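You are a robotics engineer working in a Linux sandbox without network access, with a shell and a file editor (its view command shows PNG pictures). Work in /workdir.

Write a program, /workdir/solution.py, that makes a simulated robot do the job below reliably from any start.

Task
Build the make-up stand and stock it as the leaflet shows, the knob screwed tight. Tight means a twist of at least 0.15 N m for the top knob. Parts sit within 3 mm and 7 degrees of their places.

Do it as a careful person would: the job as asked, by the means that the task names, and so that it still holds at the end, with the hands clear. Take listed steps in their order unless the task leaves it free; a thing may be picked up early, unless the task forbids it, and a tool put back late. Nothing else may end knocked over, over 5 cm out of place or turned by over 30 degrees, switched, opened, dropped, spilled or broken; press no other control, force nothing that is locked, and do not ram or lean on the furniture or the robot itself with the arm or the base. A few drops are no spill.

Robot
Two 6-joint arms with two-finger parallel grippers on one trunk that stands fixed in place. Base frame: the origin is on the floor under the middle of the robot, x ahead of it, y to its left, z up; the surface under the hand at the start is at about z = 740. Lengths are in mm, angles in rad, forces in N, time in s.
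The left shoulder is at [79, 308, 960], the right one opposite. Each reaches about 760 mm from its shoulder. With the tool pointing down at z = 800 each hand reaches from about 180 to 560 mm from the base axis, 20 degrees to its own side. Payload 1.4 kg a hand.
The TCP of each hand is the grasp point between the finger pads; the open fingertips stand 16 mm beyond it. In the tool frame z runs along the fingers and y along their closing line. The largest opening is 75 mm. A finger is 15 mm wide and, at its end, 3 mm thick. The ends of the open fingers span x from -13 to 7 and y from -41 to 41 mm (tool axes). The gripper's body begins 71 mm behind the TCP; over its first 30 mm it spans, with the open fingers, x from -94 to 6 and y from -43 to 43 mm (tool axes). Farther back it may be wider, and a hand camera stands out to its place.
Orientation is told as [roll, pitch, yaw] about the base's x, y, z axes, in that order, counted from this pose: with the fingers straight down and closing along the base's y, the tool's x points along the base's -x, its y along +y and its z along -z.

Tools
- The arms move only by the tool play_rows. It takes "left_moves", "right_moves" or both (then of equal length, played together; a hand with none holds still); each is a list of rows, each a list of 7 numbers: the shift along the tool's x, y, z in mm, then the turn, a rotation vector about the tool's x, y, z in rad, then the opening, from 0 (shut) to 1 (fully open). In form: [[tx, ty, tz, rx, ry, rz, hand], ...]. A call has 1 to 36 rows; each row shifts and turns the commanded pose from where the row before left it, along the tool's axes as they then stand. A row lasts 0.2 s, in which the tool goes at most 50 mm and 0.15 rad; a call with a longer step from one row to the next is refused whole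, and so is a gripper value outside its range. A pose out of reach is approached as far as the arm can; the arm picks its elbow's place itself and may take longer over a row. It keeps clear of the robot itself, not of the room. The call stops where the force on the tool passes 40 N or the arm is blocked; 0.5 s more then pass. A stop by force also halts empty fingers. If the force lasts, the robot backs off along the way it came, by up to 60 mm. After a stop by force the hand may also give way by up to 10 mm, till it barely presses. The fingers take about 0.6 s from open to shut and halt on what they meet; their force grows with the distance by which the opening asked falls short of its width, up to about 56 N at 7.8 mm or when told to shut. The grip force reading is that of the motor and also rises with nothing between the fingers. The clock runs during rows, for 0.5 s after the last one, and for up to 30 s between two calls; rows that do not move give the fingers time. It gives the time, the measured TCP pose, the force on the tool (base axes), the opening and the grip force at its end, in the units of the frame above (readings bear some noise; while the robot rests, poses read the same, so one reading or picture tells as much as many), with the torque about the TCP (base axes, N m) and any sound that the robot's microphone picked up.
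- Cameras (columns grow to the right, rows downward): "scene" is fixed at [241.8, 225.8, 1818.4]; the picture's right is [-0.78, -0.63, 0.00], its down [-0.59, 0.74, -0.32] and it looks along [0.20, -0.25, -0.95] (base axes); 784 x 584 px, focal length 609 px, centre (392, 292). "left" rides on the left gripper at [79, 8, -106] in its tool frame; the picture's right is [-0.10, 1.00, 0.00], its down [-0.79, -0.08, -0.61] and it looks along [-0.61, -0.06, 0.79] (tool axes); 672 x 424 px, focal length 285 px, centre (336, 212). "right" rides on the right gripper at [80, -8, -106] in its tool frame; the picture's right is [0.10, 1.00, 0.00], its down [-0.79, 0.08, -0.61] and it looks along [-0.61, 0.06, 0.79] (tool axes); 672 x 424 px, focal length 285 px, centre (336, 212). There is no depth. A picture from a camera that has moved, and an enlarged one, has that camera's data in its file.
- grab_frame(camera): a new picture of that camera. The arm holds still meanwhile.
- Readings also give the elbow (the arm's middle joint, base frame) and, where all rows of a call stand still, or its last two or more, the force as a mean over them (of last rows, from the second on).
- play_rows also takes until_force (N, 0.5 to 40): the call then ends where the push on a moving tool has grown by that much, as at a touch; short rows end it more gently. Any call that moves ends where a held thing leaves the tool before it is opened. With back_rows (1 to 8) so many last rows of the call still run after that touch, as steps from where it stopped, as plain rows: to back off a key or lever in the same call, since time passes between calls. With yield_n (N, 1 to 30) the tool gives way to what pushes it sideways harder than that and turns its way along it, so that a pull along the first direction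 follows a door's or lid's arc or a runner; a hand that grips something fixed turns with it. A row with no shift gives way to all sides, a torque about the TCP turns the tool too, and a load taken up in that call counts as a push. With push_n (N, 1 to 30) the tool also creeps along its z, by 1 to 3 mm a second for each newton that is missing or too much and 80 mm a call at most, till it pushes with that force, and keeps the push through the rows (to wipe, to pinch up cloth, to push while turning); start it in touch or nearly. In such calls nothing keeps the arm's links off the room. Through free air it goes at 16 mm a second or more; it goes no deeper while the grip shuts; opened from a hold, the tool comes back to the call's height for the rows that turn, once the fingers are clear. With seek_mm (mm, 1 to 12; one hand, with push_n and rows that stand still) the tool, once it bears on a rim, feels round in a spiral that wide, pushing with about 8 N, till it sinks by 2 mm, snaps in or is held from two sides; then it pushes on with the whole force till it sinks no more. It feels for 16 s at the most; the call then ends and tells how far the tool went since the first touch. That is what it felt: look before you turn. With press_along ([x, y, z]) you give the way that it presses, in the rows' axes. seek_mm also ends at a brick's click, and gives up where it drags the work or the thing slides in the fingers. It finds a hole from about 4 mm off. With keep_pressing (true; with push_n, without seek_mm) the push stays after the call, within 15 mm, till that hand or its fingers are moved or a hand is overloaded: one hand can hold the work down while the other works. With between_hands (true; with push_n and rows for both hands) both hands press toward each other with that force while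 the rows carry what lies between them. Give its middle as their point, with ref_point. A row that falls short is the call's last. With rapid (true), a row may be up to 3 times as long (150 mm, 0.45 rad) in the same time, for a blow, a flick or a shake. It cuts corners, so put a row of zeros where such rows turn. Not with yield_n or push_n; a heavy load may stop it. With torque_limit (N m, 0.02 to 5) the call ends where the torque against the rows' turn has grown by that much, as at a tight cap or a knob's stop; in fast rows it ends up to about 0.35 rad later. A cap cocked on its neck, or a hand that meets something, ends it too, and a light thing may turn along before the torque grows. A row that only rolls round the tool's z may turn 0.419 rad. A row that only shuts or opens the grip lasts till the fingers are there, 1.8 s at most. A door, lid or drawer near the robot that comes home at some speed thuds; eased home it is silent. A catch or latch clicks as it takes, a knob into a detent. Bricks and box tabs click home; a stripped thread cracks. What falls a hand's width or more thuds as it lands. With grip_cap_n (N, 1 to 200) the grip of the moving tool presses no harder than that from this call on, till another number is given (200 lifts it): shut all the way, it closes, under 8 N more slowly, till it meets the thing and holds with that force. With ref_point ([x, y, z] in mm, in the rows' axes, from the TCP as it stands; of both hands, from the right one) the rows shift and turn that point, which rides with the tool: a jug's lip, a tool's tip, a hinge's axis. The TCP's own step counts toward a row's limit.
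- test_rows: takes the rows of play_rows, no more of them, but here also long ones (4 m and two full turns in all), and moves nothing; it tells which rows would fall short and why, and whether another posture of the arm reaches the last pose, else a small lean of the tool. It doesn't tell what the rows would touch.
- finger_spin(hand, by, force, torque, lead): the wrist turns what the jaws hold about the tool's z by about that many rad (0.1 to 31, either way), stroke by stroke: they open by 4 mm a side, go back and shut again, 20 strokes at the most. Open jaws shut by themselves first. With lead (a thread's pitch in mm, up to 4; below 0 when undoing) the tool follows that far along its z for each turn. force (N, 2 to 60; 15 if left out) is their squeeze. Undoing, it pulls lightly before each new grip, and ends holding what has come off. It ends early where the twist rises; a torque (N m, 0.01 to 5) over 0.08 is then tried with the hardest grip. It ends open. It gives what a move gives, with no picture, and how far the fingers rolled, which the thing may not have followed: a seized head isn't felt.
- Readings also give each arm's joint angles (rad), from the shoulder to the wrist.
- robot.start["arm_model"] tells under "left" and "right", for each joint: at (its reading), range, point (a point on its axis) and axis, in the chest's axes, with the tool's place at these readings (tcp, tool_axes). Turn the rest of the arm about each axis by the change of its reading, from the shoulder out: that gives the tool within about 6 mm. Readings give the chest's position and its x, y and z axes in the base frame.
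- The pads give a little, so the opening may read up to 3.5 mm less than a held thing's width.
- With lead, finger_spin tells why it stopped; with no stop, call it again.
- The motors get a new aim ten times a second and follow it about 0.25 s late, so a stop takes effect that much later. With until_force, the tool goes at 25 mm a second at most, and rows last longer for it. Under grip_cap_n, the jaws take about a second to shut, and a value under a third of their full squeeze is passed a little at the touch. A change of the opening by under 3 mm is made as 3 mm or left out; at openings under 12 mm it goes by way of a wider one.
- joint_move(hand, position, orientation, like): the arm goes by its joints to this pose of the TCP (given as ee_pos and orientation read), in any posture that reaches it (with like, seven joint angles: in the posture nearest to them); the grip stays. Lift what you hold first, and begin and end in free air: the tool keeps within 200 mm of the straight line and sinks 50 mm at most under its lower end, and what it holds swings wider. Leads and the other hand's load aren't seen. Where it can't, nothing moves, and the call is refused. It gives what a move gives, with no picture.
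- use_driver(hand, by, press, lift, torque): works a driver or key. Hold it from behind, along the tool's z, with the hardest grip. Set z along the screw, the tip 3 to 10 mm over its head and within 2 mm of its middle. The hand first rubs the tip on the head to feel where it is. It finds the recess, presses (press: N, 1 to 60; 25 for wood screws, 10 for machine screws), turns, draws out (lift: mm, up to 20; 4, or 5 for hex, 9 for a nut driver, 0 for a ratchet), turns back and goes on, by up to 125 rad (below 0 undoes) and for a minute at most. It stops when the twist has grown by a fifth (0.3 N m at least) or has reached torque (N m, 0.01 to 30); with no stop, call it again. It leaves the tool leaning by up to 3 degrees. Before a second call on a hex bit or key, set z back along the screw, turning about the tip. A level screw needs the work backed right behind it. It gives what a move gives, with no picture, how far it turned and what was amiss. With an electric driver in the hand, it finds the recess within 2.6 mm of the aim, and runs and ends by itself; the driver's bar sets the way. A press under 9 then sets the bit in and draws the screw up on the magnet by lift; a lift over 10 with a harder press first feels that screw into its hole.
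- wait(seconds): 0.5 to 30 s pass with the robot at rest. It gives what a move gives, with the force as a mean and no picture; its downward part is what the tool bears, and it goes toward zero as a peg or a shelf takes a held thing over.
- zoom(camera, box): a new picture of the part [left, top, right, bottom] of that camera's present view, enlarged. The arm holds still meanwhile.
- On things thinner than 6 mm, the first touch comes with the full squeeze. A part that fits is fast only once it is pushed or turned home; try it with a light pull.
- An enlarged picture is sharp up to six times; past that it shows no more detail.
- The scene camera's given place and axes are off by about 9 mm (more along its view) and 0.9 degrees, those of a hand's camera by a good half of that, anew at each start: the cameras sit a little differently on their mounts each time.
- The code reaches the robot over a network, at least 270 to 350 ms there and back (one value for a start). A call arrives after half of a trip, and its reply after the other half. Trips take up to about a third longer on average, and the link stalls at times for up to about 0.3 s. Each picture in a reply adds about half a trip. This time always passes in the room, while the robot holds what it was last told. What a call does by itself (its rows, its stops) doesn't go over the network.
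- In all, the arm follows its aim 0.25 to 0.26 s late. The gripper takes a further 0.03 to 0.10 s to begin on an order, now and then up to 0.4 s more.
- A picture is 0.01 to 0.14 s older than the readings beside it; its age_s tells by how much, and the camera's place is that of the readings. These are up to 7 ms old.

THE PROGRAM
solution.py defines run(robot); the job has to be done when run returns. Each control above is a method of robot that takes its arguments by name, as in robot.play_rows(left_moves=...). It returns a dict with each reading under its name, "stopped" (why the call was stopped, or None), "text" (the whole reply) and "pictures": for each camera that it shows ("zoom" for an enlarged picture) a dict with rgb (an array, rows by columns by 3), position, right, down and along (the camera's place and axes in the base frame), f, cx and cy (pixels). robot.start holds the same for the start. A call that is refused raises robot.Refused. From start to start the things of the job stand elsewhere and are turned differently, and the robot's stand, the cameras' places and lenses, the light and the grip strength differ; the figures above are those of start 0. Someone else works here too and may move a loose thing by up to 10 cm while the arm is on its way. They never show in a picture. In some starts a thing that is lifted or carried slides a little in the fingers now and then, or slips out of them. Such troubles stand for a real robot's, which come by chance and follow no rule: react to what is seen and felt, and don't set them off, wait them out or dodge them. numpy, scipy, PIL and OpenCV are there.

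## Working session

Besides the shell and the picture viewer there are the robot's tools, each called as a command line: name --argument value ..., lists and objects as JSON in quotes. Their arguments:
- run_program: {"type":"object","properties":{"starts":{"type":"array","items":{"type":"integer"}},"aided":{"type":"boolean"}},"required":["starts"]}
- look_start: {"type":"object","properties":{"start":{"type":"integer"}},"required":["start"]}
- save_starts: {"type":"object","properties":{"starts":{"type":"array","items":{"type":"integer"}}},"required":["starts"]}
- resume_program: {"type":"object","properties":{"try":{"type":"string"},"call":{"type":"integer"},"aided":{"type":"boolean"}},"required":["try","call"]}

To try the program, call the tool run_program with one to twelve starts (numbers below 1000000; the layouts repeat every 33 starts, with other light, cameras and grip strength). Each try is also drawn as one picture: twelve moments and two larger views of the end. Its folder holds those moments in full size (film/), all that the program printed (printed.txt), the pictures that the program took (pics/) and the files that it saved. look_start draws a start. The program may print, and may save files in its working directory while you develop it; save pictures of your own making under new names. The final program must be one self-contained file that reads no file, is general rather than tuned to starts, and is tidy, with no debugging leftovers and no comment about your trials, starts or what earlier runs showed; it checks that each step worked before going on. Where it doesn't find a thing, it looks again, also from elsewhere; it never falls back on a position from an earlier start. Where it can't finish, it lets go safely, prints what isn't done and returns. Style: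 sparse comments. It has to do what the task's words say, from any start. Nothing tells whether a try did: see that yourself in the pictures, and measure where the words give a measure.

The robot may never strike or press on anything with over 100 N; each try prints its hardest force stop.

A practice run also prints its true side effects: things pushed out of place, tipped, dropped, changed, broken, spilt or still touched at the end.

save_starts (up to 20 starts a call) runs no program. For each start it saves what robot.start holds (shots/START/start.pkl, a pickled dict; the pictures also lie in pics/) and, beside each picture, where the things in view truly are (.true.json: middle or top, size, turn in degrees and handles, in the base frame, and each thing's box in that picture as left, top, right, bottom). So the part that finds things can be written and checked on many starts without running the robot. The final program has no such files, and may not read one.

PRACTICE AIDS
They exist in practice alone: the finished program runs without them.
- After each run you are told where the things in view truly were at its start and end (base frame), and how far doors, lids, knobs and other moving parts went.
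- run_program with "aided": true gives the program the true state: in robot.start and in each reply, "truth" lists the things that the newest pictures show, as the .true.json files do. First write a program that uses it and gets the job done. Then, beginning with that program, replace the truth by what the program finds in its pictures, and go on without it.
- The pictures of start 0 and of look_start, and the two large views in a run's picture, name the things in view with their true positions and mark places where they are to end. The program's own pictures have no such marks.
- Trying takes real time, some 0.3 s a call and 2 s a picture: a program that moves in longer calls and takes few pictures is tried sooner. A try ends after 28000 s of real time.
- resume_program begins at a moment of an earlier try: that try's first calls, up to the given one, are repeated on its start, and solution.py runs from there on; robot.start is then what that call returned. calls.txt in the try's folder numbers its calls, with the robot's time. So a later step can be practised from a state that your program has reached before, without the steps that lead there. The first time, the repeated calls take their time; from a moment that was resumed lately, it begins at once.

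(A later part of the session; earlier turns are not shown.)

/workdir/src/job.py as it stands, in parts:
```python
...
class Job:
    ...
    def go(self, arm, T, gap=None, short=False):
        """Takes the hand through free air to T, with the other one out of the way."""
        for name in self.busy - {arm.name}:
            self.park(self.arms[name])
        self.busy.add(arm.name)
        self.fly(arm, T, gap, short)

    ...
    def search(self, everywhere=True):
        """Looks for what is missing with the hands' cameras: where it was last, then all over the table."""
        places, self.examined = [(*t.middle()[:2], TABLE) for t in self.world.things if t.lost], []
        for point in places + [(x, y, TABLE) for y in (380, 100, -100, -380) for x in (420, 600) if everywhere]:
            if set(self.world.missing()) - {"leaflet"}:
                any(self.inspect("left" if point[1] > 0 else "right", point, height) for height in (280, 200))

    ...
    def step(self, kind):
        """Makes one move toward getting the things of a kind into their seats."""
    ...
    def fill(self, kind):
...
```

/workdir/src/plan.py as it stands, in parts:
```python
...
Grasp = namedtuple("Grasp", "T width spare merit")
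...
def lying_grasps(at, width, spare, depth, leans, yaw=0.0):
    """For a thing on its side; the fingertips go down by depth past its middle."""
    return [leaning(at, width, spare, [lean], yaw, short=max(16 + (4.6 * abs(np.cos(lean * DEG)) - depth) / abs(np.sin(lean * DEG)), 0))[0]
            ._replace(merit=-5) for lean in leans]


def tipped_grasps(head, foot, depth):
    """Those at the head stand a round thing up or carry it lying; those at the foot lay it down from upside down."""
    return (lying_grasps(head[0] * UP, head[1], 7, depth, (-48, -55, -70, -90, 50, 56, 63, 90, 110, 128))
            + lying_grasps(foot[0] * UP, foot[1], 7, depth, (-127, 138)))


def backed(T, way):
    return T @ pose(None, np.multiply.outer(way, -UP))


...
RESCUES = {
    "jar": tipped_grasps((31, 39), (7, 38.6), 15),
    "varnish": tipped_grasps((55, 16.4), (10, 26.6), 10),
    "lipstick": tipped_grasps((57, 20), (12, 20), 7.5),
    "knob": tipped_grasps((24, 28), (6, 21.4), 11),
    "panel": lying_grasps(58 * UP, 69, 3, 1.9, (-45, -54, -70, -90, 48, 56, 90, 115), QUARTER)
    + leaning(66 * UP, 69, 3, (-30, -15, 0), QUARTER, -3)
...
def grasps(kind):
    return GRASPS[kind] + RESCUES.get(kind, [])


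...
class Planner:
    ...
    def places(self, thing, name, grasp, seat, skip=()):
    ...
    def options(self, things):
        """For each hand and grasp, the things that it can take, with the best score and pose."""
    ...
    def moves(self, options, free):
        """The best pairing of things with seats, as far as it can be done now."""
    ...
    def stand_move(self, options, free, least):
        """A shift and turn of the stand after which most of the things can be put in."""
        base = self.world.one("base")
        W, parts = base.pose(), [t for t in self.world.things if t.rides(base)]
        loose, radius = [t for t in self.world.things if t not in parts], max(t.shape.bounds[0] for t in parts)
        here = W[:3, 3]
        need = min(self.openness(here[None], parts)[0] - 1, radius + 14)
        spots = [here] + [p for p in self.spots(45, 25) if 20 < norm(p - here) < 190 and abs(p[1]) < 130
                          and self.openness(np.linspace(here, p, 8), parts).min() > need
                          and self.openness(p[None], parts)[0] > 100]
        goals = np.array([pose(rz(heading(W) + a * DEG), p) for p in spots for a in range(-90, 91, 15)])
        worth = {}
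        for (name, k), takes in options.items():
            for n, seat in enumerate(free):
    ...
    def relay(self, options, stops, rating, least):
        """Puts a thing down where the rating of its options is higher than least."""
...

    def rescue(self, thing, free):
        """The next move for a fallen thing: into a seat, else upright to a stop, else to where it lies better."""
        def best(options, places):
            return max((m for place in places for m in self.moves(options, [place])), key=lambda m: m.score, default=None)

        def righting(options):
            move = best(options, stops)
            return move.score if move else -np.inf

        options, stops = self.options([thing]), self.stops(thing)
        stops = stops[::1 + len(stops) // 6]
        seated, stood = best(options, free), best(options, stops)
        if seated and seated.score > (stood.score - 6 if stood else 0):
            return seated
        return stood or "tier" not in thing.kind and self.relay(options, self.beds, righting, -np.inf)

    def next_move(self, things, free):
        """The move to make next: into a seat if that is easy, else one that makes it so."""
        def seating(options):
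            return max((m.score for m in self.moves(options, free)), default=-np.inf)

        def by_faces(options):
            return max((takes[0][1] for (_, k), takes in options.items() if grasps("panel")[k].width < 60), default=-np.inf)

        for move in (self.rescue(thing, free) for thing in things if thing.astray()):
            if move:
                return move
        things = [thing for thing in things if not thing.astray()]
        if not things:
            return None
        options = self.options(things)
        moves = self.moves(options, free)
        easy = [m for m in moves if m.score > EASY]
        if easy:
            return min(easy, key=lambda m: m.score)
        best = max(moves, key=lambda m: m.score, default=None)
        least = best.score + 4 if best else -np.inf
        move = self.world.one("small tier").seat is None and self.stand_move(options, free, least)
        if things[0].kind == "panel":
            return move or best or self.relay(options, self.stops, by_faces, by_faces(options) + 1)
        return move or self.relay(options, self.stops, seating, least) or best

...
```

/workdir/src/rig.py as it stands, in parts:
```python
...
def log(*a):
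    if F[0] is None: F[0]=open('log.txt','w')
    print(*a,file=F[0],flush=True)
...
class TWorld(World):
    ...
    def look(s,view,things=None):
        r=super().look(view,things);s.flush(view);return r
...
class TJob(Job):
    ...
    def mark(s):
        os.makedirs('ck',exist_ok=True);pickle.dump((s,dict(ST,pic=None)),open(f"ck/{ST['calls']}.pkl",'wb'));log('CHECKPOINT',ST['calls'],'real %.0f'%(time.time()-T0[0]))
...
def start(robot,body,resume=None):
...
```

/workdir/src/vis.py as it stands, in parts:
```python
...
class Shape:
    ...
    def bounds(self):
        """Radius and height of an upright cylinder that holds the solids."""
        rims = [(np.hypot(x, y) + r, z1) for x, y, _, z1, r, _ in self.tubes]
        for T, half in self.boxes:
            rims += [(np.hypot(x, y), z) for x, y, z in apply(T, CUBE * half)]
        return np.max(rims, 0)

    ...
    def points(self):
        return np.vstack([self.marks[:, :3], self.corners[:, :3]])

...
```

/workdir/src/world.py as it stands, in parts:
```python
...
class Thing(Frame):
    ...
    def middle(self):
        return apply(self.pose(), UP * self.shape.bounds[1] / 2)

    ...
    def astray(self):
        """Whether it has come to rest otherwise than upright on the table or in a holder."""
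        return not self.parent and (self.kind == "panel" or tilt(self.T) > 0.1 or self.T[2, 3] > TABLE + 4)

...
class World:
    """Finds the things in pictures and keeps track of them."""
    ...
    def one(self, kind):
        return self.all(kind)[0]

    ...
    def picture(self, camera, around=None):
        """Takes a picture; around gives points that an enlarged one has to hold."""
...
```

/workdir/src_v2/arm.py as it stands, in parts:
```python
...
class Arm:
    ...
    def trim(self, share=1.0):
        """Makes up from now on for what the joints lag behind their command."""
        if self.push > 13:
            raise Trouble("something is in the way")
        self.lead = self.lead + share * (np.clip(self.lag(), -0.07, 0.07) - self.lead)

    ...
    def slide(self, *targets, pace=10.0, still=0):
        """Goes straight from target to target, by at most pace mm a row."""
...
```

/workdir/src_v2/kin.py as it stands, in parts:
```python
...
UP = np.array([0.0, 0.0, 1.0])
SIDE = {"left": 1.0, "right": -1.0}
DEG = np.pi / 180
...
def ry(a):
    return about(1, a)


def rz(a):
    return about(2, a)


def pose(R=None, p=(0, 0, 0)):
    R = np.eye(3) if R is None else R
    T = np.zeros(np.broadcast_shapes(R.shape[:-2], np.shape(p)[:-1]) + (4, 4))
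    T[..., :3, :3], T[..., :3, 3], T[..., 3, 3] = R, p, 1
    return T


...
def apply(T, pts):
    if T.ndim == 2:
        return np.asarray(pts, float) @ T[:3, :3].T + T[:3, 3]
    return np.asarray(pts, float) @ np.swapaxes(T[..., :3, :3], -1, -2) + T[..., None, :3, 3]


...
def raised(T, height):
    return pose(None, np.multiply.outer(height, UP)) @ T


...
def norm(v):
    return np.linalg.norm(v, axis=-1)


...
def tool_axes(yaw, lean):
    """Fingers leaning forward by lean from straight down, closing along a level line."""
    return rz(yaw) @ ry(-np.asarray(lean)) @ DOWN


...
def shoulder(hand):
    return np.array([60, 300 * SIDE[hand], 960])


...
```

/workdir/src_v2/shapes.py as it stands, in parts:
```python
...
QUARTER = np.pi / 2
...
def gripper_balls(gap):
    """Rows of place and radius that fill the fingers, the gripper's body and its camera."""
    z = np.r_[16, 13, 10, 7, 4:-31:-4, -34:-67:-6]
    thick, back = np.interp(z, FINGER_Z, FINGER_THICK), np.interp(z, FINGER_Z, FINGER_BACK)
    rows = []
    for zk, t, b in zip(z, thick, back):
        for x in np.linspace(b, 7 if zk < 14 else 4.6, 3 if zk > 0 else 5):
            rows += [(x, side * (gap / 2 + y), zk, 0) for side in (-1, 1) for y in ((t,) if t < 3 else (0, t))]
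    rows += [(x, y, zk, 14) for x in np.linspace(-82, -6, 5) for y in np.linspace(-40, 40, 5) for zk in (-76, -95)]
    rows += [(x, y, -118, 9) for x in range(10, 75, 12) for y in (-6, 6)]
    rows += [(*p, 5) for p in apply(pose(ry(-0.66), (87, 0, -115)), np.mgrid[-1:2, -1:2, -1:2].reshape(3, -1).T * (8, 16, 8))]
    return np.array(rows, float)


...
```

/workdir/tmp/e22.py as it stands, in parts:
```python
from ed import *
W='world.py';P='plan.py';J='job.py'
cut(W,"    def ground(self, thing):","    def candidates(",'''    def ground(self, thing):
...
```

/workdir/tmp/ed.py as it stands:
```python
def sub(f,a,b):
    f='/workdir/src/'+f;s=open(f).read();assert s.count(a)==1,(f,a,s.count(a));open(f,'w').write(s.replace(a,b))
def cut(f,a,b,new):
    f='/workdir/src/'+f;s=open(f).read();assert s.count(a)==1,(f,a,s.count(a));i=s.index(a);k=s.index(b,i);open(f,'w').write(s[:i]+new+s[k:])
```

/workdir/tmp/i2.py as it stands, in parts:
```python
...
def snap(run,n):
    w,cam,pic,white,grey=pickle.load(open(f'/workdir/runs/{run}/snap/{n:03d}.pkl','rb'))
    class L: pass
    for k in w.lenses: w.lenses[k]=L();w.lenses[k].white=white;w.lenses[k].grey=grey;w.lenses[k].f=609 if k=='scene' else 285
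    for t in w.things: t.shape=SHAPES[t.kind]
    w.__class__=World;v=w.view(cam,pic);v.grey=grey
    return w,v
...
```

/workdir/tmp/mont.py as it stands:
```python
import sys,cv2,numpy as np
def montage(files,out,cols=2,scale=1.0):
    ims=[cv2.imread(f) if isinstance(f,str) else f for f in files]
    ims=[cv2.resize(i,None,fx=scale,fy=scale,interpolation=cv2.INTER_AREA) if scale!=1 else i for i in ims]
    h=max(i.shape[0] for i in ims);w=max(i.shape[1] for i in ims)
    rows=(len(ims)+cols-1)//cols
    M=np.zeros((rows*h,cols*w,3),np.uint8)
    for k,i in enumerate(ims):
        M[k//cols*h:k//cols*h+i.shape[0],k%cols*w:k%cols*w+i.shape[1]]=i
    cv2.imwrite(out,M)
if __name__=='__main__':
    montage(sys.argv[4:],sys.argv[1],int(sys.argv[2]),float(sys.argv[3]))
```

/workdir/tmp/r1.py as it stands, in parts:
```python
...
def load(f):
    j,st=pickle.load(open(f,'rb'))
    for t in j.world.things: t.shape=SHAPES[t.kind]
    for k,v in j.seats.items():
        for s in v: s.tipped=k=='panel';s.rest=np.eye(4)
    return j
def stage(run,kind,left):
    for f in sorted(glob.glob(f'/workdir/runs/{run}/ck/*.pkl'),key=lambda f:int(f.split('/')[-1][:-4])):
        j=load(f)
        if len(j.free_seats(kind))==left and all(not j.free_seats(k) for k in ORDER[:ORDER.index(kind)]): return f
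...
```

```bash
cd /workdir; cat > tmp/r2.py <<'E'
import sys;sys.path.insert(0,'/workdir/tmp')
from r1 import *
j=load(stage('022_start4','jar',2));w=j.world
for kind in sys.argv[1:]:
    t=w.all(kind)[0];keep=w.things;w.things=[t];t.parent=None
    print(kind)
    for r in (260,320,380,440,480,520,560,600,640,680):
        row=[]
        for a in range(0,181 if kind!='panel' else 91,15):
            R=rz(a*DEG-0.3)@ry(QUARTER)@rz(QUARTER*(kind=='panel'));p=shoulder('left')+rz(-0.3)@(r,0,0)
            T=pose(R,p-R@(UP*t.shape.bounds[1]/2));T[2,3]=TABLE-(t.shape.points@R[2]).min();t.T=T
            o=[k for (h,k) in j.plan.options([t]) if h=='left']
            row.append('%2d'%len(o))
        print(r,' '.join(row))
    w.things=keep
E
OMP_NUM_THREADS=1 python tmp/r2.py panel lipstick jar; python - <<'E'
import pickle,glob,numpy as np,sys
sys.path.insert(0,'/workdir/src')
from kin import *
for n in range(20):
    try: L=pickle.load(open(f'/workdir/tmp/lay{n}.pkl','rb'))
    except Exception as e: continue
    d={}
    for x in (L.items() if isinstance(L,dict) else L):
        k,T=x[0],np.array(x[1]);
        if T.shape==(4,4): d.setdefault(k,[]).append(int(min(norm((T[:3,3]-shoulder(h))[:2]) for h in SIDE)))
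    print(n,{k[:4]:v for k,v in d.items() if k not in('leaflet','panel')})
E
```

```text
panel
260  2  2  3  3  4  6  5
320  4  4  4  5  7  7  5
380  6  6  6  6  7  7  6
440  6  6  6  6  7  7  6
480  5  5  5  5  7  7  5
520  4  4  4  4  5  7  3
560  4  4  4  4  4  0  0
600  2  2  2  2  2  0  0
640  2  2  2  1  0  0  0
680  1  1  0  0  0  0  0
lipstick
260  2  3  4  7  8 11 12 13 12 11  2  1  1
320  3  3  3  5  9 12 12 13 12  9  4  3  2
380  4  4  4  4  5 10 13 13 11  4  4  4  4
440  4  4  4  4  5  6 13 12 11  4  4  4  4
480  3  3  3  3  5  6  7 12 10  4  4  4  4
520  3  3  3  3  4  5  3 10  9  3  3  3  3
560  2  2  2  2  3  0  0  0  8  3  3  3  3
600  2  2  2  2  2  0  0  0  6  2  2  2  2
640  1  1  1  1  0  0  0  0  0  0  2  2  2
680  1  1  1  0  0  0  0  0  0  0  0  1  1
jar
260  2  4  5  9  9 13 12 14 13 12  3  1  1
320  3  3  4  7 11 13 14 14 13  8  4  4  2
380  4  4  4  4  8 12 14 14 12  4  4  4  4
440  4  4  4  4  6 10 15 13 11  4  4  4  4
480  3  3  3  4  5  9 12 13 11  4  4  4  4
520  3  3  3  3  4  5  6 11 10  3  3  3  3
560  2  2  2  2  3  1  2  3  9  3  3  3  3
600  2  2  2  2  2  1  0  2  6  2  2  2  2
640  1  1  1  1  1  0  0  0  3  0  1  2  2
680  1  1  1  0  0  0  0  0  2  0  0  0  0
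0 {'larg': [485], 'rack': [491], 'smal': [465], 'base': [515], 'lips': [454, 589, 369, 347], 'varn': [554, 369, 532, 333], 'jar': [371, 298, 331, 331], 'knob': [408]}
1 {'larg': [490], 'rack': [471], 'base': [496], 'lips': [352, 419, 287, 457], 'varn': [333, 597, 662, 426], 'jar': [292, 622, 362, 368], 'smal': [543], 'knob': [351]}
2 {'smal': [472], 'base': [483], 'lips': [309, 634, 475, 590], 'varn': [450, 336, 391, 338], 'jar': [440, 383, 347, 317], 'knob': [671], 'larg': [540], 'rack': [451]}
3 {'larg': [445], 'rack': [504], 'smal': [511], 'base': [558], 'lips': [597, 363, 543, 365], 'varn': [421, 355, 437, 353], 'jar': [628, 465, 374, 447], 'knob': [552]}
4 {'larg': [503], 'rack': [491], 'smal': [535], 'base': [536], 'lips': [338, 694, 543, 445], 'varn': [443, 376, 400, 399], 'jar': [625, 349, 616, 396], 'knob': [717]}
5 {'larg': [497], 'rack': [510], 'smal': [622], 'base': [503], 'lips': [438, 346, 539, 432], 'varn': [338, 405, 374, 445], 'jar': [640, 335, 358, 631], 'knob': [648]}
6 {'larg': [417], 'rack': [405], 'base': [439], 'lips': [557, 391, 457, 555], 'varn': [549, 335, 340, 257], 'jar': [263, 607, 290, 392], 'knob': [631], 'smal': [481]}
7 {'rack': [467], 'lips': [481, 448, 308], 'varn': [352, 338, 658, 603], 'jar': [320, 310, 453, 390], 'knob': [359], 'larg': [486], 'smal': [491], 'base': [505]}
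8 {'rack': [437], 'smal': [400], 'base': [449], 'lips': [435, 526, 225, 595], 'varn': [225, 344, 411, 372], 'jar': [600, 304, 290, 229], 'knob': [608], 'larg': [424]}
9 {'larg': [483], 'rack': [429], 'smal': [513], 'base': [519], 'lips': [633, 442, 320, 375], 'varn': [313, 370, 624, 416], 'jar': [558, 350, 350, 280], 'knob': [326]}
10 {'larg': [480], 'rack': [532], 'smal': [506], 'base': [479], 'lips': [347, 500, 607, 501], 'varn': [279, 320, 608, 381], 'jar': [409, 481, 289, 384], 'knob': [661]}
11 {'larg': [473], 'rack': [449], 'smal': [371], 'lips': [549, 342, 428, 549], 'varn': [271, 550, 413, 507], 'jar': [625, 285, 330, 333], 'knob': [351], 'base': [461]}
12 {'larg': [534], 'rack': [451], 'smal': [466], 'lips': [548, 654, 387, 325], 'varn': [459, 447, 662, 377], 'jar': [663, 422, 321, 289], 'knob': [339]}
13 {'rack': [364], 'smal': [356], 'base': [419], 'lips': [455, 513, 460, 327], 'varn': [188, 189, 527, 237], 'jar': [242, 525, 369, 227], 'larg': [374], 'knob': [376]}
14 {'larg': [498], 'rack': [376], 'smal': [489], 'base': [489], 'lips': [273, 371, 289, 367], 'varn': [332, 269, 413, 648], 'jar': [387, 307, 566, 395], 'knob': [577]}
15 {'larg': [540], 'rack': [498], 'smal': [614], 'base': [461], 'lips': [333, 611, 470, 346], 'varn': [426, 506, 395, 378], 'jar': [499, 354, 297, 280], 'knob': [396]}
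16 {'rack': [453], 'smal': [467], 'lips': [367, 607, 317, 275], 'varn': [259, 300, 384, 429], 'jar': [199, 300, 283], 'knob': [484], 'base': [430]}
17 {'larg': [462], 'rack': [380], 'smal': [374], 'base': [452], 'lips': [555, 561, 342, 302], 'varn': [316, 318, 265, 240], 'jar': [487, 558, 259, 295], 'knob': [589]}
18 {'larg': [543], 'rack': [494], 'smal': [598], 'base': [516], 'lips': [437, 467, 377, 430], 'varn': [659, 436, 374, 451], 'jar': [375, 358, 311, 411], 'knob': [604]}
19 {'larg': [507], 'rack': [442], 'smal': [525], 'base': [490], 'lips': [456, 381, 413, 329], 'varn': [323, 519, 589, 401], 'jar': [635, 353, 335, 302], 'knob': [408]}
```

```bash
cd /workdir; cat > tmp/e23.py <<'E'
from ed import *
W='world.py';P='plan.py';J='job.py'
cut(P,"def tipped_grasps(","def backed(",'''def tipped_grasps(head, foot, length, depth):
    """By the head, to stand a round thing up or turn it; by the foot, if it is upside down; and from end to end."""
    ends = [backed(pose(np.array([[0, 0, 1], [s, 0, 0], [0, s, 0]]), length / 2 * UP), max(20.6 - 1.41 * depth, 0)) for s in (-1, 1)]
    return (lying_grasps(head[0] * UP, head[1], 7, depth, (-42, -48, -55, -70, -90, 50, 56, 63, 90, 110, 126, 138))
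            + lying_grasps(foot[0] * UP, foot[1], 7, depth, (-127, 138))
            + [Grasp(T, length, min((75 - length) / 2, 7), -9) for T in ends])


''')
sub(P,'tipped_grasps((31, 39), (7, 38.6), 15)','tipped_grasps((31, 39), (7, 38.6), 38, 15)')
sub(P,'tipped_grasps((55, 16.4), (10, 26.6), 10)','tipped_grasps((55, 16.4), (10, 26.6), 68, 10)')
sub(P,'tipped_grasps((57, 20), (12, 20), 7.5)','tipped_grasps((57, 20), (12, 20), 72, 7.5)')
sub(P,'tipped_grasps((24, 28), (6, 21.4), 11)','tipped_grasps((24, 28), (6, 21.4), 30, 11)')
sub(P,'lying_grasps(58 * UP, 69, 3, 1.9, (-45, -54, -70, -90, 48, 56, 90, 115), QUARTER)','lying_grasps(66 * UP, 69, 3, 1.9, (-40, -47, -54, -70, -90, 50, 56, 63, 90), QUARTER)')
cut(P,"    def rescue(self","    def next_move(",'''    def rescue(self, thing, free):
        """The next move for a fallen thing: into a seat, else upright to a stop, else one that leads there."""
        def best(options, places):
            return max((m for place in places for m in self.moves(options, [place])), key=lambda m: m.score, default=None)

        def righting(options):
            move = best(options, stops + free)
            return move.score + 20 if move else max((takes[0][1] for (_, k), takes in options.items() if k in seatable), default=-np.inf)

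        options, stops = self.options([thing]), self.stops(thing)
        stops = stops[::1 + len(stops) // 6]
        seated, stood = best(options, free), best(options, stops)
        if seated or stood:
            return seated if not stood or seated and seated.score > stood.score - 6 else stood
        move = self.stand_move(options, free, -np.inf)
        if move or thing.kind not in RESCUES:
            return move
        seatable = [k for k, g in enumerate(grasps(thing.kind)) if any(self.places(thing, None, g, s)[1].max() > -np.inf for s in free)]
        return self.relay(options, self.beds, righting, righting(options) + 2)

''')
sub(P,'move = self.world.one("small tier").seat is None and self.stand_move(options, free, least)','move = self.stand_move(options, free, least)')
sub(P,'''        base = self.world.one("base")
        W, parts''','''        base = self.world.one("base")
        if self.world.one("small tier").seat or not options:
            return None
        W, parts''')
E
PYTHONPATH=/workdir/tmp python tmp/e23.py
(OMP_NUM_THREADS=1 timeout 570 python tmp/r1.py 0 5 lie lipstick varnish knob jar&  OMP_NUM_THREADS=1 timeout 570 python tmp/r1.py 1 7 lie panel; wait)
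```

```text
panel mS umS X(670,-400,r618,o76) X(690,-150,r648,o70) bS X(670,-370,r614,o70) S uS uS mS mS mS X(590,290,r530,o84) S bS S X(620,360,r563,o77) X(670,130,r633,o61) X(660,220,r605,o62) S S mS mS mS mS X(350,140,r331,o60) mS mS muS mS mS X(600,140,r563,o63) mS mbuS uS
lipstick bS bS S bS S bS bS X(610,40,r608,o47) S bS bS S S bS bS S S bS S X(690,60,r674,o59) S bS S S S
varnish bS S S bS S bS S bS S S S bS S bS X(640,-250,r582,o115) S S S S bS S S S S S
knob S bS uS X(680,50,r669,o82) uS bS S bS bS X(610,50,r604,o49) bS bbS buS bS bS S uS X(640,50,r632,o33) X(660,100,r632,o57) bS bS bS S S S
jar bumS bmS bumS bumS bumS S bS X(320,60,r354,o34) S S bumS umS bS bumS umS bumS umS bumS umS umS bumS bumS bumS umS bumS
```

```bash
cd /workdir
cat > solution.py <<'E'
import sys;sys.path.insert(0,'/workdir/src')
from rig import *
def body(j):
    w=j.world
    for kind,p in (('varnish',(308,185)),('lipstick',(400,-158))):
        w.things.remove(min([t for t in w.all(kind) if t.lost],key=lambda t:norm(t.middle()[:2]-p)));COUNTS[kind]=3
    j.search();j.mark()
    j.fill('panel')
    for kind in ('jar','lipstick'):
        for _ in range(4):
            if any(t.astray() for t in w.all(kind) if not t.lost):
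                j.mark();j.step(kind)
def run(robot): start(robot,body,resume=('026_start14',336))
E
tail -3 runs/026_start14/calls.txt
```

```text
334 626.5 s grab_frame
335 631.9 s play_rows
336 632.2 s zoom
```

resume_program --try "026_start14" --call 336 --aided true

```text
start 14: the program ran to its end; ended at 920 s after 134 calls; force stops 0; side effects: mo varnish3 on the floor; picture: runs/027_start14/film.png
truly, at the start (base frame, mm): large tier middle [564.0, 234.0, 750.0], turned 170.0 degrees; small tier middle [523.0, -115.0, 753.0], turned 179.0 degrees; divider panel middle [375.0, 411.0, 786.0], turned -99.0 degrees; night cream jar middle [628.0, 386.0, 759.0], turned -177.0 degrees; nail varnish bottle middle [660.0, 36.0, 774.0], turned 90.0 degrees; navy lipstick middle [437.0, -312.0, 776.0], turned 9.0 degrees; divider panel middle [412.0, 405.0, 786.0], turned -99.0 degrees; night cream jar middle [376.0, 305.0, 759.0], turned 17.0 degrees; nail varnish bottle middle [388.0, -202.0, 774.0], turned -58.0 degrees; navy lipstick middle [332.0, -222.0, 776.0], turned 14.0 degrees; divider panel middle [450.0, 399.0, 786.0], turned -99.0 degrees; night cream jar middle [387.0, 80.0, 759.0], turned 97.0 degrees; nail varnish bottle middle [483.0, -288.0, 774.0], turned -32.0 degrees; navy lipstick middle [411.0, -153.0, 776.0], turned -46.0 degrees; divider panel middle [487.0, 393.0, 786.0], turned -99.0 degrees; night cream jar middle [384.0, -59.0, 759.0], turned 157.0 degrees
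truly, at the end (base frame, mm): large tier middle [476.0, 49.0, 764.0], turned -86.0 degrees; small tier middle [524.0, -115.0, 753.0], turned 179.0 degrees; divider panel middle [479.0, 2.0, 796.0], turned -86.0 degrees; nail varnish bottle middle [654.0, 51.0, 774.0], turned 88.0 degrees; navy lipstick middle [468.0, -406.0, 751.0], turned 85.0 degrees; divider panel middle [428.0, 45.0, 796.0], turned -175.0 degrees; night cream jar middle [383.0, 205.0, 759.0], turned -22.0 degrees; nail varnish bottle middle [388.0, -202.0, 774.0], turned -58.0 degrees; navy lipstick middle [332.0, -222.0, 776.0], turned 14.0 degrees; divider panel middle [524.0, 53.0, 796.0], turned -176.0 degrees; night cream jar middle [360.0, 92.0, 759.0], turned 103.0 degrees; nail varnish bottle middle [484.0, -288.0, 774.0], turned -31.0 degrees; navy lipstick middle [183.0, -75.0, 56.0], turned 49.0 degrees; divider panel middle [469.0, 98.0, 796.0], turned -86.0 degrees; navy lipstick middle [341.0, -399.0, 776.0], turned 35.0 degrees; top knob middle [635.0, -329.0, 755.0], turned 13.0 degrees
dir/src/job.py", line 422, in take
    arm.trim(0.8)
    ~~~~~~~~^^^^^
  File "/workdir/src/arm.py", line 40, in trim
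    raise Trouble("something is in the way")
arm.Trouble: something is in the way

missing [] seated 7 real 519 470 185
```

```bash
cd /workdir; grep -E "^##|TROUBLE|CHECK" runs/027_start14/log.txt | cut -c1-170; tail -32 runs/027_start14/log.txt | cut -c1-200
```

```text
## c341 t639 examine 0.82/72 0.82/72 0.81/72 0.61/89 0.60/91 0.60/89 0.59/85 0.59/91
## c344 t646 examine 0.84/72 0.84/72 0.84/72 0.83/72 0.82/72 0.71/108 0.69/72 0.48/92
## c347 t655 examine 0.84/72 0.84/72 0.84/72 0.84/72 0.84/72 0.83/72 0.82/72 0.49/94
## c347 t655 found panel [450.8 345.3 757.8] 72.2249208836061
## c350 t663 examine 0.84/0 0.81/94 0.80/86 0.79/0 0.79/0 0.70/86 0.68/94 0.45/7
## c353 t670 examine 0.83/0 0.83/0 0.83/0 0.83/0 0.81/0 0.75/0 0.50/86 0.49/86
## c356 t678 examine 0.83/0 0.83/0 0.83/0 0.83/0 0.83/0 0.83/0 0.82/0 0.82/0
## c356 t678 found panel [527.7 264.1 778. ] 0.007761207630048979
## c359 t685 examine 0.56/1 0.40/31 0.32/88 0.28/82 0.26/90 0.25/89 0.24/133 0.16/117
## c362 t692 examine 0.59/1 0.56/1 0.21/99 0.16/107 0.11/98 0.07/22 0.05/90 0.05/96
## c365 t703 examine 0.60/1 0.60/1 0.60/1 0.22/10 0.21/97 0.19/85 0.17/92 0.15/89
## c365 t703 found varnish [647.   41.6 774. ] 0.0074333002743491895
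## c368 t711 examine 0.60/89 0.56/89 0.56/89 0.32/94 0.25/114 0.20/139 0.14/42 0.08/166
## c371 t717 examine 0.62/89 0.62/89 0.62/89 0.62/89 0.60/89 0.60/89 0.58/89 0.38/95
## c374 t725 examine 0.62/89 0.62/89 0.62/89 0.62/89 0.61/89 0.61/89 0.60/89 0.60/89
## c374 t725 found jar [352.4 300.2 759.5] 89.99301689674459
## c382 t742 examine 0.76/92 0.76/92 0.71/92 0.55/92 0.41/86 0.37/30 0.36/37 0.33/92
## c385 t748 examine 0.72/92 0.72/92 0.72/92 0.72/92 0.71/92 0.71/91 0.71/92 0.66/92
## c388 t756 examine 0.68/91 0.68/91 0.68/91 0.68/91 0.68/91 0.68/91 0.68/91 0.66/91
## c388 t756 found lipstick [ 451.9 -415.4  750.1] 90.00960454187016
## c395 t776 examine 0.77/1 0.76/6 0.69/4 0.53/85 0.52/80 0.51/84 0.42/60 0.38/64
## c398 t781 examine 0.78/1 0.78/1 0.78/1 0.77/0 0.76/0 0.75/1 0.75/1 0.38/59
## c401 t788 examine 0.79/1 0.78/0 0.78/0 0.78/0 0.78/0 0.78/0 0.77/0 0.76/1
## c401 t788 found knob [ 619.2 -339.6  755. ] 0.0038662539801206383
CHECKPOINT 401 real 283
CHECKPOINT 401 real 283
## c402 t788 MOVE panel [458.4 310.1] left lean 63 score 23 to [465.8  90.5 757.6]
## c405 t799 seen True [ 0.1  0.  -0.1]
## c408 t804 at grasp [0.5 1.1 1.5] [-0.1  0.2 -0.2]
## c409 t806 gap 68.2 of 69
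## c413 t814 look True True [ 5.2 12.6 58.8] [ 0.4  0.  -0.8]
## c417 t820 look True True [ 1.2 -0.4 20.7] [-0.2 -0.3  0.6]
## c419 t823 look True True [1.6 0.1 5.9] [-0.1 -0.2  0.2]
## c424 t831 put [ 0.9 -3.7  0.4] [-1.8  0.6  0.9]
CHECKPOINT 424 real 361
## c425 t831 MOVE panel [527.9 263.2] left lean 28 score 36 to [419.3  39.4 757.6]
## c427 t837 seen True [-0.  -0.1  0. ]
## c430 t841 at grasp [0.9 1.3 0.2] [-0.1  0.3  0.1]
## c431 t843 gap 4.1 of 5
## c435 t849 look True True [10.9 -9.  34.3] [-0.4 -0.9 -0.4]
## c439 t855 look True True [ 0.2  1.  22. ] [0.1 0.  0.1]
## c441 t858 look True True [0.3 0.4 4.7] [-0.   0.   0.2]
## c445 t865 put [-2.6  0.4 -0.2] [-0.1  0.8  0.1]
CHECKPOINT 445 real 429
## c446 t865 MOVE jar [371.3 299.7] left lean 90 score 28 to [380. 200. 740.]
## c448 t879 seen True [ 0. -0.  0.]
## c451 t883 at grasp [ 0.9 -0.4 -0.2] [0.  0.3 0. ]
## c452 t885 gap 37.5 of 39
## c456 t893 look True False [ 0.7  1.6 17.8] [ 0.2 -0.3  0.9]
## c458 t896 look True False [-0.1 -1.6  5. ] [-0.  -0.2  0. ]
## c462 t902 put [-0.  1.  0.] [ 0.1 -0.   0.1]
CHECKPOINT 462 real 498
## c463 t902 MOVE jar [373.3 182.5] left lean 49 score 30 to [426.3  79.2 757.6]
## c465 t911 seen True [0.2 0.1 0.1]
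## c468 t916 at grasp [ 2.2  1.  -2.6] [-0.3  0.1 -0.3]
## c469 t918 at grasp [ 0.8 -2.2 -2.7] [ 0.2  0.  -0.4]
## c470 t920 at grasp [ 0.6 -1.5 -2.2] [ 0.3  0.  -0.4]
  p183 scene f1436 rac:0.99/151/s3/d0.9 sma:0.97/31/s0/d0.5 jar:0.89/55/s0/d0.5 jar:0.76/83/s0/d0.5 var:0.91/87/s0/d0.9 var:0.85/65/s0/d0.8 var:0.89/87/s0/d1.2 lip:0.76/25/s0/d0.1 lip:0.87/84/s1/d0.9
## c463 t902 MOVE jar [373.3 182.5] left lean 49 score 30 to [426.3  79.2 757.6]
  c464 t911 play l n30 [395.9 252.1 797.1] F [-1.3  0.   2.6] tz -0.08 gap 53.4 0.0  
  p184 left f285 lar:0.93/111/s1/d0.4 pan:0.47/19/s0/d0.2 jar:0.83/95/s1/d0.8
## c465 t911 seen True [0.2 0.1 0.1]
  c466 t913 play l n4 [394.4 240.5 778.3] F [-0.4  0.2  2.2] tz -0.08 gap 53.4 0.0  
  p185 left f632 jar:0.78/96/s1/d0.8
  c468 t916 play l n5 [387.1 220.4 759.6] F [0.2 4.9 9. ] tz 0.38 gap 53.1 0.1  
## c468 t916 at grasp [ 2.2  1.  -2.6] [-0.3  0.1 -0.3]
  c469 t918 play l n6 [390.5 220.6 758.8] F [ 4.1  5.2 12. ] tz -0.42 gap 53.4 0.0  
## c469 t918 at grasp [ 0.8 -2.2 -2.7] [ 0.2  0.  -0.4]
  c470 t920 play l n6 [389.8 220.6 758.3] F [ 3.1  6.2 17.8] tz -0.44 gap 53.2 0.1  
## c470 t920 at grasp [ 0.6 -1.5 -2.2] [ 0.3  0.  -0.4]
Traceback (most recent call last):
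  File "/workdir/src/rig.py", line 75, in start
    try: body(j)
         ~~~~^^^
  File "solution.py", line 12, in body
    j.mark();j.step(kind)
             ~~~~~~^^^^^^
  File "/workdir/src/job.py", line 574, in step
    if self.take(move):
       ~~~~~~~~~^^^^^^
  File "/workdir/src/job.py", line 422, in take
    arm.trim(0.8)
    ~~~~~~~~^^^^^
  File "/workdir/src/arm.py", line 40, in trim
    raise Trouble("something is in the way")
arm.Trouble: something is in the way

left [ 1.  -0.7 -0.   0.5 -0.6 -5.7  0.6  0.1  0.5] [ 0.7 -0.5 -0.2]
right [-1.1  0.1 -0.1  3.5 -0.1 -2.2  0.1  0.2  1. ] [1.9 0.3 0.5]
```

```bash
cd /workdir; ls runs/027_start14/film | tail -4; tail -5 runs/027_start14/calls.txt; cat > tmp/q1.py <<'E'
import sys;sys.path.insert(0,'/workdir/tmp')
from i2 import *
w,v=snap('027_start14',185);h=w.hands['left'];T=h.tool.pose();print(T.round(2));t=min(w.all('jar'),key=lambda t:norm(t.middle()-(380,200,760)));print(t.pose().round(2))
T=backed(T,-30);g=gripper_balls(53);P=apply(T,g[:,:3]);k=np.argsort(P[:,2]-g[:,3])[:8];print(np.c_[g[k],P[k,2]-g[k,3]-740])
print(np.degrees(h.joints.q))
E
python tmp/q1.py
```

```text
08_756s.png
09_799s.png
10_887s.png
11_920s.png
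466 913.3 s play_rows
467 913.6 s zoom
468 915.6 s play_rows
469 917.6 s play_rows
470 919.7 s play_rows
[[ -0.2  -0.9  -0.2 389.6]
 [ -0.7   0.3  -0.6 234.1]
 [  0.7  -0.   -0.8 781.2]
 [  0.    0.    0.    1. ]]
[[ -0.   -1.    0.3 373.1]
 [  0.    0.3   1.  182.4]
 [ -1.    0.    0.  759.5]
 [  0.    0.    0.    1. ]]
[[ -4.   28.   16.    0.    3.8]
 [ -4.  -28.   16.    0.    3.8]
 [ -7.   28.1  13.    0.    4.1]
 [ -7.  -28.1  13.    0.    4.1]
 [ -9.7  28.6  10.    0.    4.6]
 [ -9.7 -28.6  10.    0.    4.6]
 [-12.3  29.1   7.    0.    5.2]
 [-12.3 -29.1   7.    0.    5.2]]
[-11.7  51.8  96.9  53.3  55.3  60.6]
```

View /workdir/runs/027_start14/film.png

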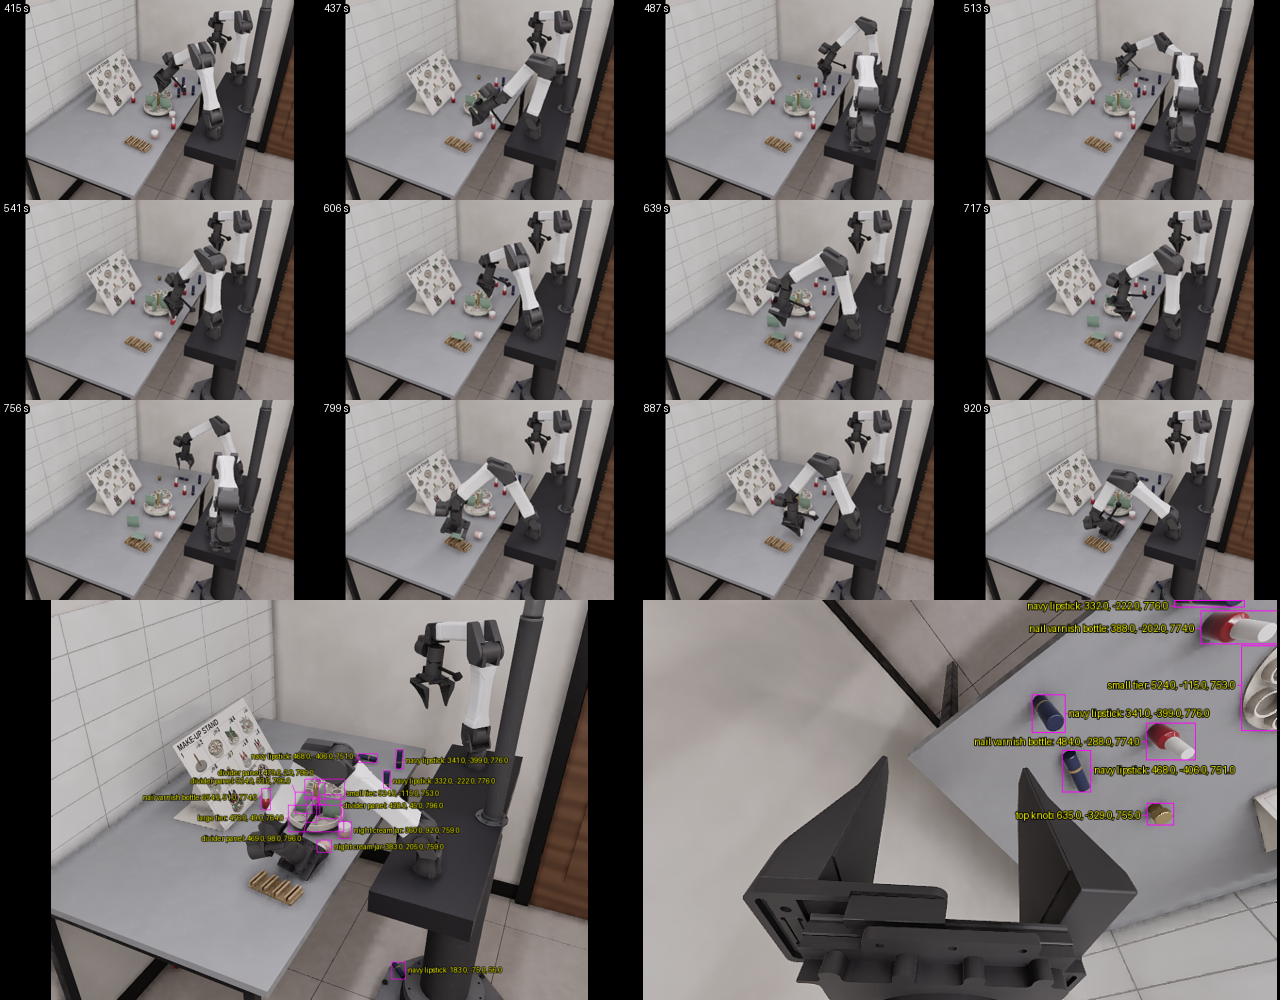

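```bash
cd /workdir; cat > solution.py <<'E'
import sys;sys.path.insert(0,'/workdir/src')
from rig import *
def body(j):
    w=j.world;a=j.arms['left']
    for lean,yaw,p,gap in ((0,0,(380,190),20),(-34,90,(400,160),53),(-41,90,(400,160),53),(-52,90,(400,160),53),(-52,90,(400,160),10),(45,0,(420,200),20),(58,0,(440,200),20),(66,0,(440,200),20)):
        T=pose(tool_axes(yaw*DEG,lean*DEG),(*p,740));g=gripper_balls(gap)
        low=lambda T:(apply(T,g[:,:3])[:,2]-g[:,3]).min()-740
        T=raised(T,-low(T))
        try:
            j.go(a,raised(T,40),gap);w.look(w.picture('left'));a.trim();a.slide(raised(T,14),pace=6,still=1);w.look(w.picture('left'))
            for h in (10,7,4,1,-2,-5,-8,-11):
                a.slide(raised(T,h),pace=3,still=1)
                r=w.robot.r.wait(seconds=0.5) if a.push>7 else None
                log('H',lean,gap,h,'low %.1f'%low(a.pose()),'tcp %.1f'%(a.pose()[2,3]-740),'push',a.push,r and (r['left_ft_force'],r['left_ft_torque']))
                if a.push>11: break
            a.lead=np.zeros(6);a.slide(raised(T,40),pace=10)
        except Trouble as t: log('TROUBLE',t)
def run(robot): start(robot,body,resume=('026_start14',336))
E
```

```text
(no output)
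```

resume_program --try "026_start14" --call 336

```text
start 14: the program ran to its end; ended at 770 s after 92 calls; force stops 0; side effects: mo varnish3 on the floor; picture: runs/028_start14/film.png
truly, at the start (base frame, mm): large tier middle [564.0, 234.0, 750.0], turned 170.0 degrees; small tier middle [523.0, -115.0, 753.0], turned 179.0 degrees; divider panel middle [375.0, 411.0, 786.0], turned -99.0 degrees; night cream jar middle [628.0, 386.0, 759.0], turned -177.0 degrees; nail varnish bottle middle [660.0, 36.0, 774.0], turned 90.0 degrees; navy lipstick middle [437.0, -312.0, 776.0], turned 9.0 degrees; divider panel middle [412.0, 405.0, 786.0], turned -99.0 degrees; night cream jar middle [376.0, 305.0, 759.0], turned 17.0 degrees; nail varnish bottle middle [388.0, -202.0, 774.0], turned -58.0 degrees; navy lipstick middle [332.0, -222.0, 776.0], turned 14.0 degrees; divider panel middle [450.0, 399.0, 786.0], turned -99.0 degrees; night cream jar middle [387.0, 80.0, 759.0], turned 97.0 degrees; nail varnish bottle middle [483.0, -288.0, 774.0], turned -32.0 degrees; navy lipstick middle [411.0, -153.0, 776.0], turned -46.0 degrees; divider panel middle [487.0, 393.0, 786.0], turned -99.0 degrees; night cream jar middle [384.0, -59.0, 759.0], turned 157.0 degrees
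truly, at the end (base frame, mm): large tier middle [476.0, 49.0, 764.0], turned -86.0 degrees; small tier middle [524.0, -115.0, 753.0], turned 179.0 degrees; divider panel middle [479.0, 2.0, 796.0], turned -86.0 degrees; night cream jar middle [438.0, 7.0, 777.0], turned -164.0 degrees; nail varnish bottle middle [654.0, 51.0, 774.0], turned 88.0 degrees; navy lipstick middle [468.0, -406.0, 751.0], turned 85.0 degrees; divider panel middle [530.0, 271.0, 778.0], turned -161.0 degrees; night cream jar middle [353.0, 303.0, 759.0], turned 85.0 degrees; nail varnish bottle middle [388.0, -202.0, 774.0], turned -58.0 degrees; navy lipstick middle [332.0, -222.0, 776.0], turned 14.0 degrees; divider panel middle [524.0, 52.0, 796.0], turned -176.0 degrees; night cream jar middle [360.0, 92.0, 759.0], turned 103.0 degrees; nail varnish bottle middle [484.0, -288.0, 774.0], turned -31.0 degrees; navy lipstick middle [183.0, -75.0, 56.0], turned 49.0 degrees; divider panel middle [451.0, 351.0, 758.0], turned 12.0 degrees; night cream jar middle [517.0, 13.0, 777.0], turned -102.0 degrees
missing ['lipstick', 'varnish', 'jar', 'knob', 'panel'] seated 5 real 177 416 135
```

```bash
cd /workdir; grep -E "^H|TROUBLE" runs/028_start14/log.txt | cut -c1-170
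```

```text
H 0 20 10 low 10.9 tcp 26.9 push 2.6 None
H 0 20 7 low 6.6 tcp 22.6 push 2.4 None
H 0 20 4 low 4.0 tcp 20.0 push 2.4 None
H 0 20 1 low 0.9 tcp 16.9 push 2.7 None
H 0 20 -2 low 0.1 tcp 16.1 push 7.7 ([-3.5, 1.0, 9.3], [-0.03, -0.13, -0.08])
H 0 20 -5 low -0.6 tcp 15.5 push 14.9 ([1.2, -0.5, 15.2], [-0.07, -0.04, -0.06])
H -34 53 10 low 8.7 tcp 24.4 push 2.4 None
H -34 53 7 low 6.5 tcp 22.1 push 3.1 None
H -34 53 4 low 3.1 tcp 18.7 push 3.4 None
H -34 53 1 low 1.9 tcp 17.5 push 5.2 None
H -34 53 -2 low 1.7 tcp 17.1 push 8.3 ([-3.2, 2.8, 8.0], [0.13, -0.12, 0.08])
H -34 53 -5 low 1.4 tcp 16.7 push 10.6 ([-4.7, 5.1, 12.0], [0.11, -0.15, 0.15])
H -34 53 -8 low 0.8 tcp 16.0 push 12.2 ([-4.8, 6.0, 13.2], [0.14, -0.14, 0.11])
H -41 53 10 low 11.0 tcp 25.7 push 3.1 None
H -41 53 7 low 7.6 tcp 22.3 push 4.5 None
H -41 53 4 low 8.8 tcp 23.4 push 12.1 ([-6.7, -0.1, 11.7], [1.16, -0.23, 0.45])
H -52 53 10 low 10.6 tcp 42.8 push 3.7 None
H -52 53 7 low 9.4 tcp 43.8 push 9.8 ([-6.2, -0.8, 9.3], [0.82, -0.14, 0.42])
H -52 53 4 low 8.8 tcp 44.4 push 15.2 ([-8.4, 1.9, 15.3], [1.56, -0.32, 0.71])
H -52 10 10 low 12.8 tcp 45.1 push 3.6 None
H -52 10 7 low 9.8 tcp 41.9 push 4.6 None
H -52 10 4 low 9.2 tcp 42.8 push 11.6 ([-4.5, 0.5, 12.4], [1.11, -0.1, 0.33])
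H 45 20 10 low 11.1 tcp 25.6 push 3.4 None
H 45 20 7 low 7.7 tcp 22.3 push 3.9 None
H 45 20 4 low 4.3 tcp 18.9 push 3.3 None
H 45 20 1 low 2.5 tcp 17.0 push 4.0 None
H 45 20 -2 low 1.0 tcp 15.5 push 17.0 ([-8.9, 1.7, 17.1], [-0.18, 0.19, -0.07])
H 58 20 10 low 10.4 tcp 37.2 push 3.3 None
H 58 20 7 low 7.8 tcp 34.2 push 4.2 None
H 58 20 4 low 4.7 tcp 31.4 push 4.0 None
H 58 20 1 low 0.9 tcp 27.3 push 4.4 None
H 58 20 -2 low -2.5 tcp 24.0 push 4.1 None
H 58 20 -5 low -5.1 tcp 21.2 push 6.0 None
H 58 20 -8 low -6.5 tcp 19.5 push 28.9 ([-7.3, 0.8, 29.7], [-0.02, 4.72, 0.11])
H 66 20 10 low 9.2 tcp 56.8 push 3.6 None
H 66 20 7 low 5.5 tcp 52.9 push 5.2 None
H 66 20 4 low 3.3 tcp 51.2 push 4.9 None
H 66 20 1 low -0.4 tcp 47.2 push 3.7 None
H 66 20 -2 low -2.9 tcp 44.7 push 4.8 None
H 66 20 -5 low -4.7 tcp 43.3 push 31.3 ([-10.1, 2.0, 31.0], [-0.03, 5.24, 0.16])
```

```bash
cd /workdir
PYTHONPATH=/workdir/tmp python - <<'E'
from ed import *
sub('shapes.py',"    rows += [(x, y, zk, 14)","    rows += [(x, side * (gap / 2 + y), -57, 4) for x in (-92, -80, -68) for y in (4, 18) for side in (-1, 1)]\n    rows += [(x, y, zk, 14)")
E
cat > solution.py <<'E'
import sys;sys.path.insert(0,'/workdir/src')
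from rig import *
def body(j):
    w=j.world;COUNTS['varnish']=COUNTS['lipstick']=3
    for kind in ('jar','lipstick'):
        for _ in range(4):
            if any(t.astray() for t in w.all(kind) if not t.lost):
                j.mark();j.step(kind)
def run(robot): start(robot,body,resume=('027_start14',462))
E
```

```text
(no output)
```

resume_program --try "027_start14" --call 462

```text
start 14: the program ran to its end; ended at 923 s after 10 calls; force stops 0; side effects: mo varnish3 on the floor; picture: runs/029_start14/film.png
truly, at the start (base frame, mm): large tier middle [564.0, 234.0, 750.0], turned 170.0 degrees; small tier middle [523.0, -115.0, 753.0], turned 179.0 degrees; divider panel middle [375.0, 411.0, 786.0], turned -99.0 degrees; night cream jar middle [628.0, 386.0, 759.0], turned -177.0 degrees; nail varnish bottle middle [660.0, 36.0, 774.0], turned 90.0 degrees; navy lipstick middle [437.0, -312.0, 776.0], turned 9.0 degrees; divider panel middle [412.0, 405.0, 786.0], turned -99.0 degrees; night cream jar middle [376.0, 305.0, 759.0], turned 17.0 degrees; nail varnish bottle middle [388.0, -202.0, 774.0], turned -58.0 degrees; navy lipstick middle [332.0, -222.0, 776.0], turned 14.0 degrees; divider panel middle [450.0, 399.0, 786.0], turned -99.0 degrees; night cream jar middle [387.0, 80.0, 759.0], turned 97.0 degrees; nail varnish bottle middle [483.0, -288.0, 774.0], turned -32.0 degrees; navy lipstick middle [411.0, -153.0, 776.0], turned -46.0 degrees; divider panel middle [487.0, 393.0, 786.0], turned -99.0 degrees; night cream jar middle [384.0, -59.0, 759.0], turned 157.0 degrees
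truly, at the end (base frame, mm): large tier middle [476.0, 49.0, 764.0], turned -86.0 degrees; small tier middle [524.0, -115.0, 753.0], turned 179.0 degrees; divider panel middle [479.0, 2.0, 796.0], turned -86.0 degrees; nail varnish bottle middle [654.0, 51.0, 774.0], turned 88.0 degrees; navy lipstick middle [468.0, -406.0, 751.0], turned 85.0 degrees; divider panel middle [428.0, 45.0, 796.0], turned -175.0 degrees; night cream jar middle [402.0, 182.0, 759.0], turned -176.0 degrees; nail varnish bottle middle [388.0, -202.0, 774.0], turned -58.0 degrees; navy lipstick middle [332.0, -222.0, 776.0], turned 14.0 degrees; night cream jar middle [360.0, 92.0, 759.0], turned 103.0 degrees; nail varnish bottle middle [484.0, -288.0, 774.0], turned -31.0 degrees; navy lipstick middle [183.0, -75.0, 56.0], turned 49.0 degrees; divider panel middle [469.0, 98.0, 796.0], turned -86.0 degrees; navy lipstick middle [341.0, -399.0, 776.0], turned 35.0 degrees; top knob middle [635.0, -329.0, 755.0], turned 13.0 degrees; stand foot middle [476.0, 49.0, 806.0], turned 0.0 degrees
^^^^^^^^^^
  File "/workdir/src/arm.py", line 70, in play
    raise Trouble(halted)
arm.Trouble: stopped in row 5 (left hand): the held thing left the tool; the commanded pose is now the measured one

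missing [] seated 7 real 34 472 186
```

```bash
cd /workdir; grep -E "^##|TROUBLE|CHECK" runs/029_start14/log.txt | cut -c1-170
```

```text
CHECKPOINT 462 real 0
## c463 t902 MOVE jar [373.3 182.6] left lean 56 score 29 to [426.3  79.2 757.6]
## c465 t910 seen True [0.1 0.2 0.1]
## c468 t915 at grasp [ 1.  -0.5  0.6] [-0.2 -0.1 -0.2]
## c469 t917 gap 37.3 of 39
```

```bash
cd /workdir; tail -22 runs/029_start14/log.txt | cut -c1-220 | head -12; grep -n "c22[0-3]" runs/024_start14/log.txt | cut -c1-220; ls runs/029_start14/film
```

```text
    ~~~~~~~~~~^^^^^^^^^
  File "/workdir/src/job.py", line 470, in bring
    self.go(arm, fitting.aim(height), short=True)
    ~~~~~~~^^^^^^^^^^^^^^^^^^^^^^^^^^^^^^^^^^^^^^
  File "/workdir/src/job.py", line 274, in go
    self.fly(arm, T, gap, short)
    ~~~~~~~~^^^^^^^^^^^^^^^^^^^^
  File "/workdir/src/job.py", line 290, in fly
    arm.follow(way[:end], clear[:end])
    ~~~~~~~~~~^^^^^^^^^^^^^^^^^^^^^^^^
  File "/workdir/src/arm.py", line 93, in follow
    self.slide(*forward(self.name, np.array([np.interp(at, ticks, q) for q in way.T]).T)[-1], pace=47, still=1)
310:  c220 t430 play l n6 [358.6  84.6 800.3] F [ 0.8  0.3 -4.2] tz 0.0 gap 37.4 51.1  
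312:  c222 t434 play l n11 [378.9  88.7 884.4] F [ 0.   0.8 -0.6] tz 0.03 gap 0.0 35.6  stopped in row 5 (left hand): the held thing left the tool; the commanded pose is now the measured one heard: thud
313:## c222 t434 TROUBLE stopped in row 5 (left hand): the held thing left the tool; the commanded pose is now the measured one
00_632s.png
01_670s.png
02_670s.png
03_711s.png
04_748s.png
05_748s.png
06_788s.png
07_788s.png
08_831s.png
09_879s.png
10_879s.png
11_923s.png
```

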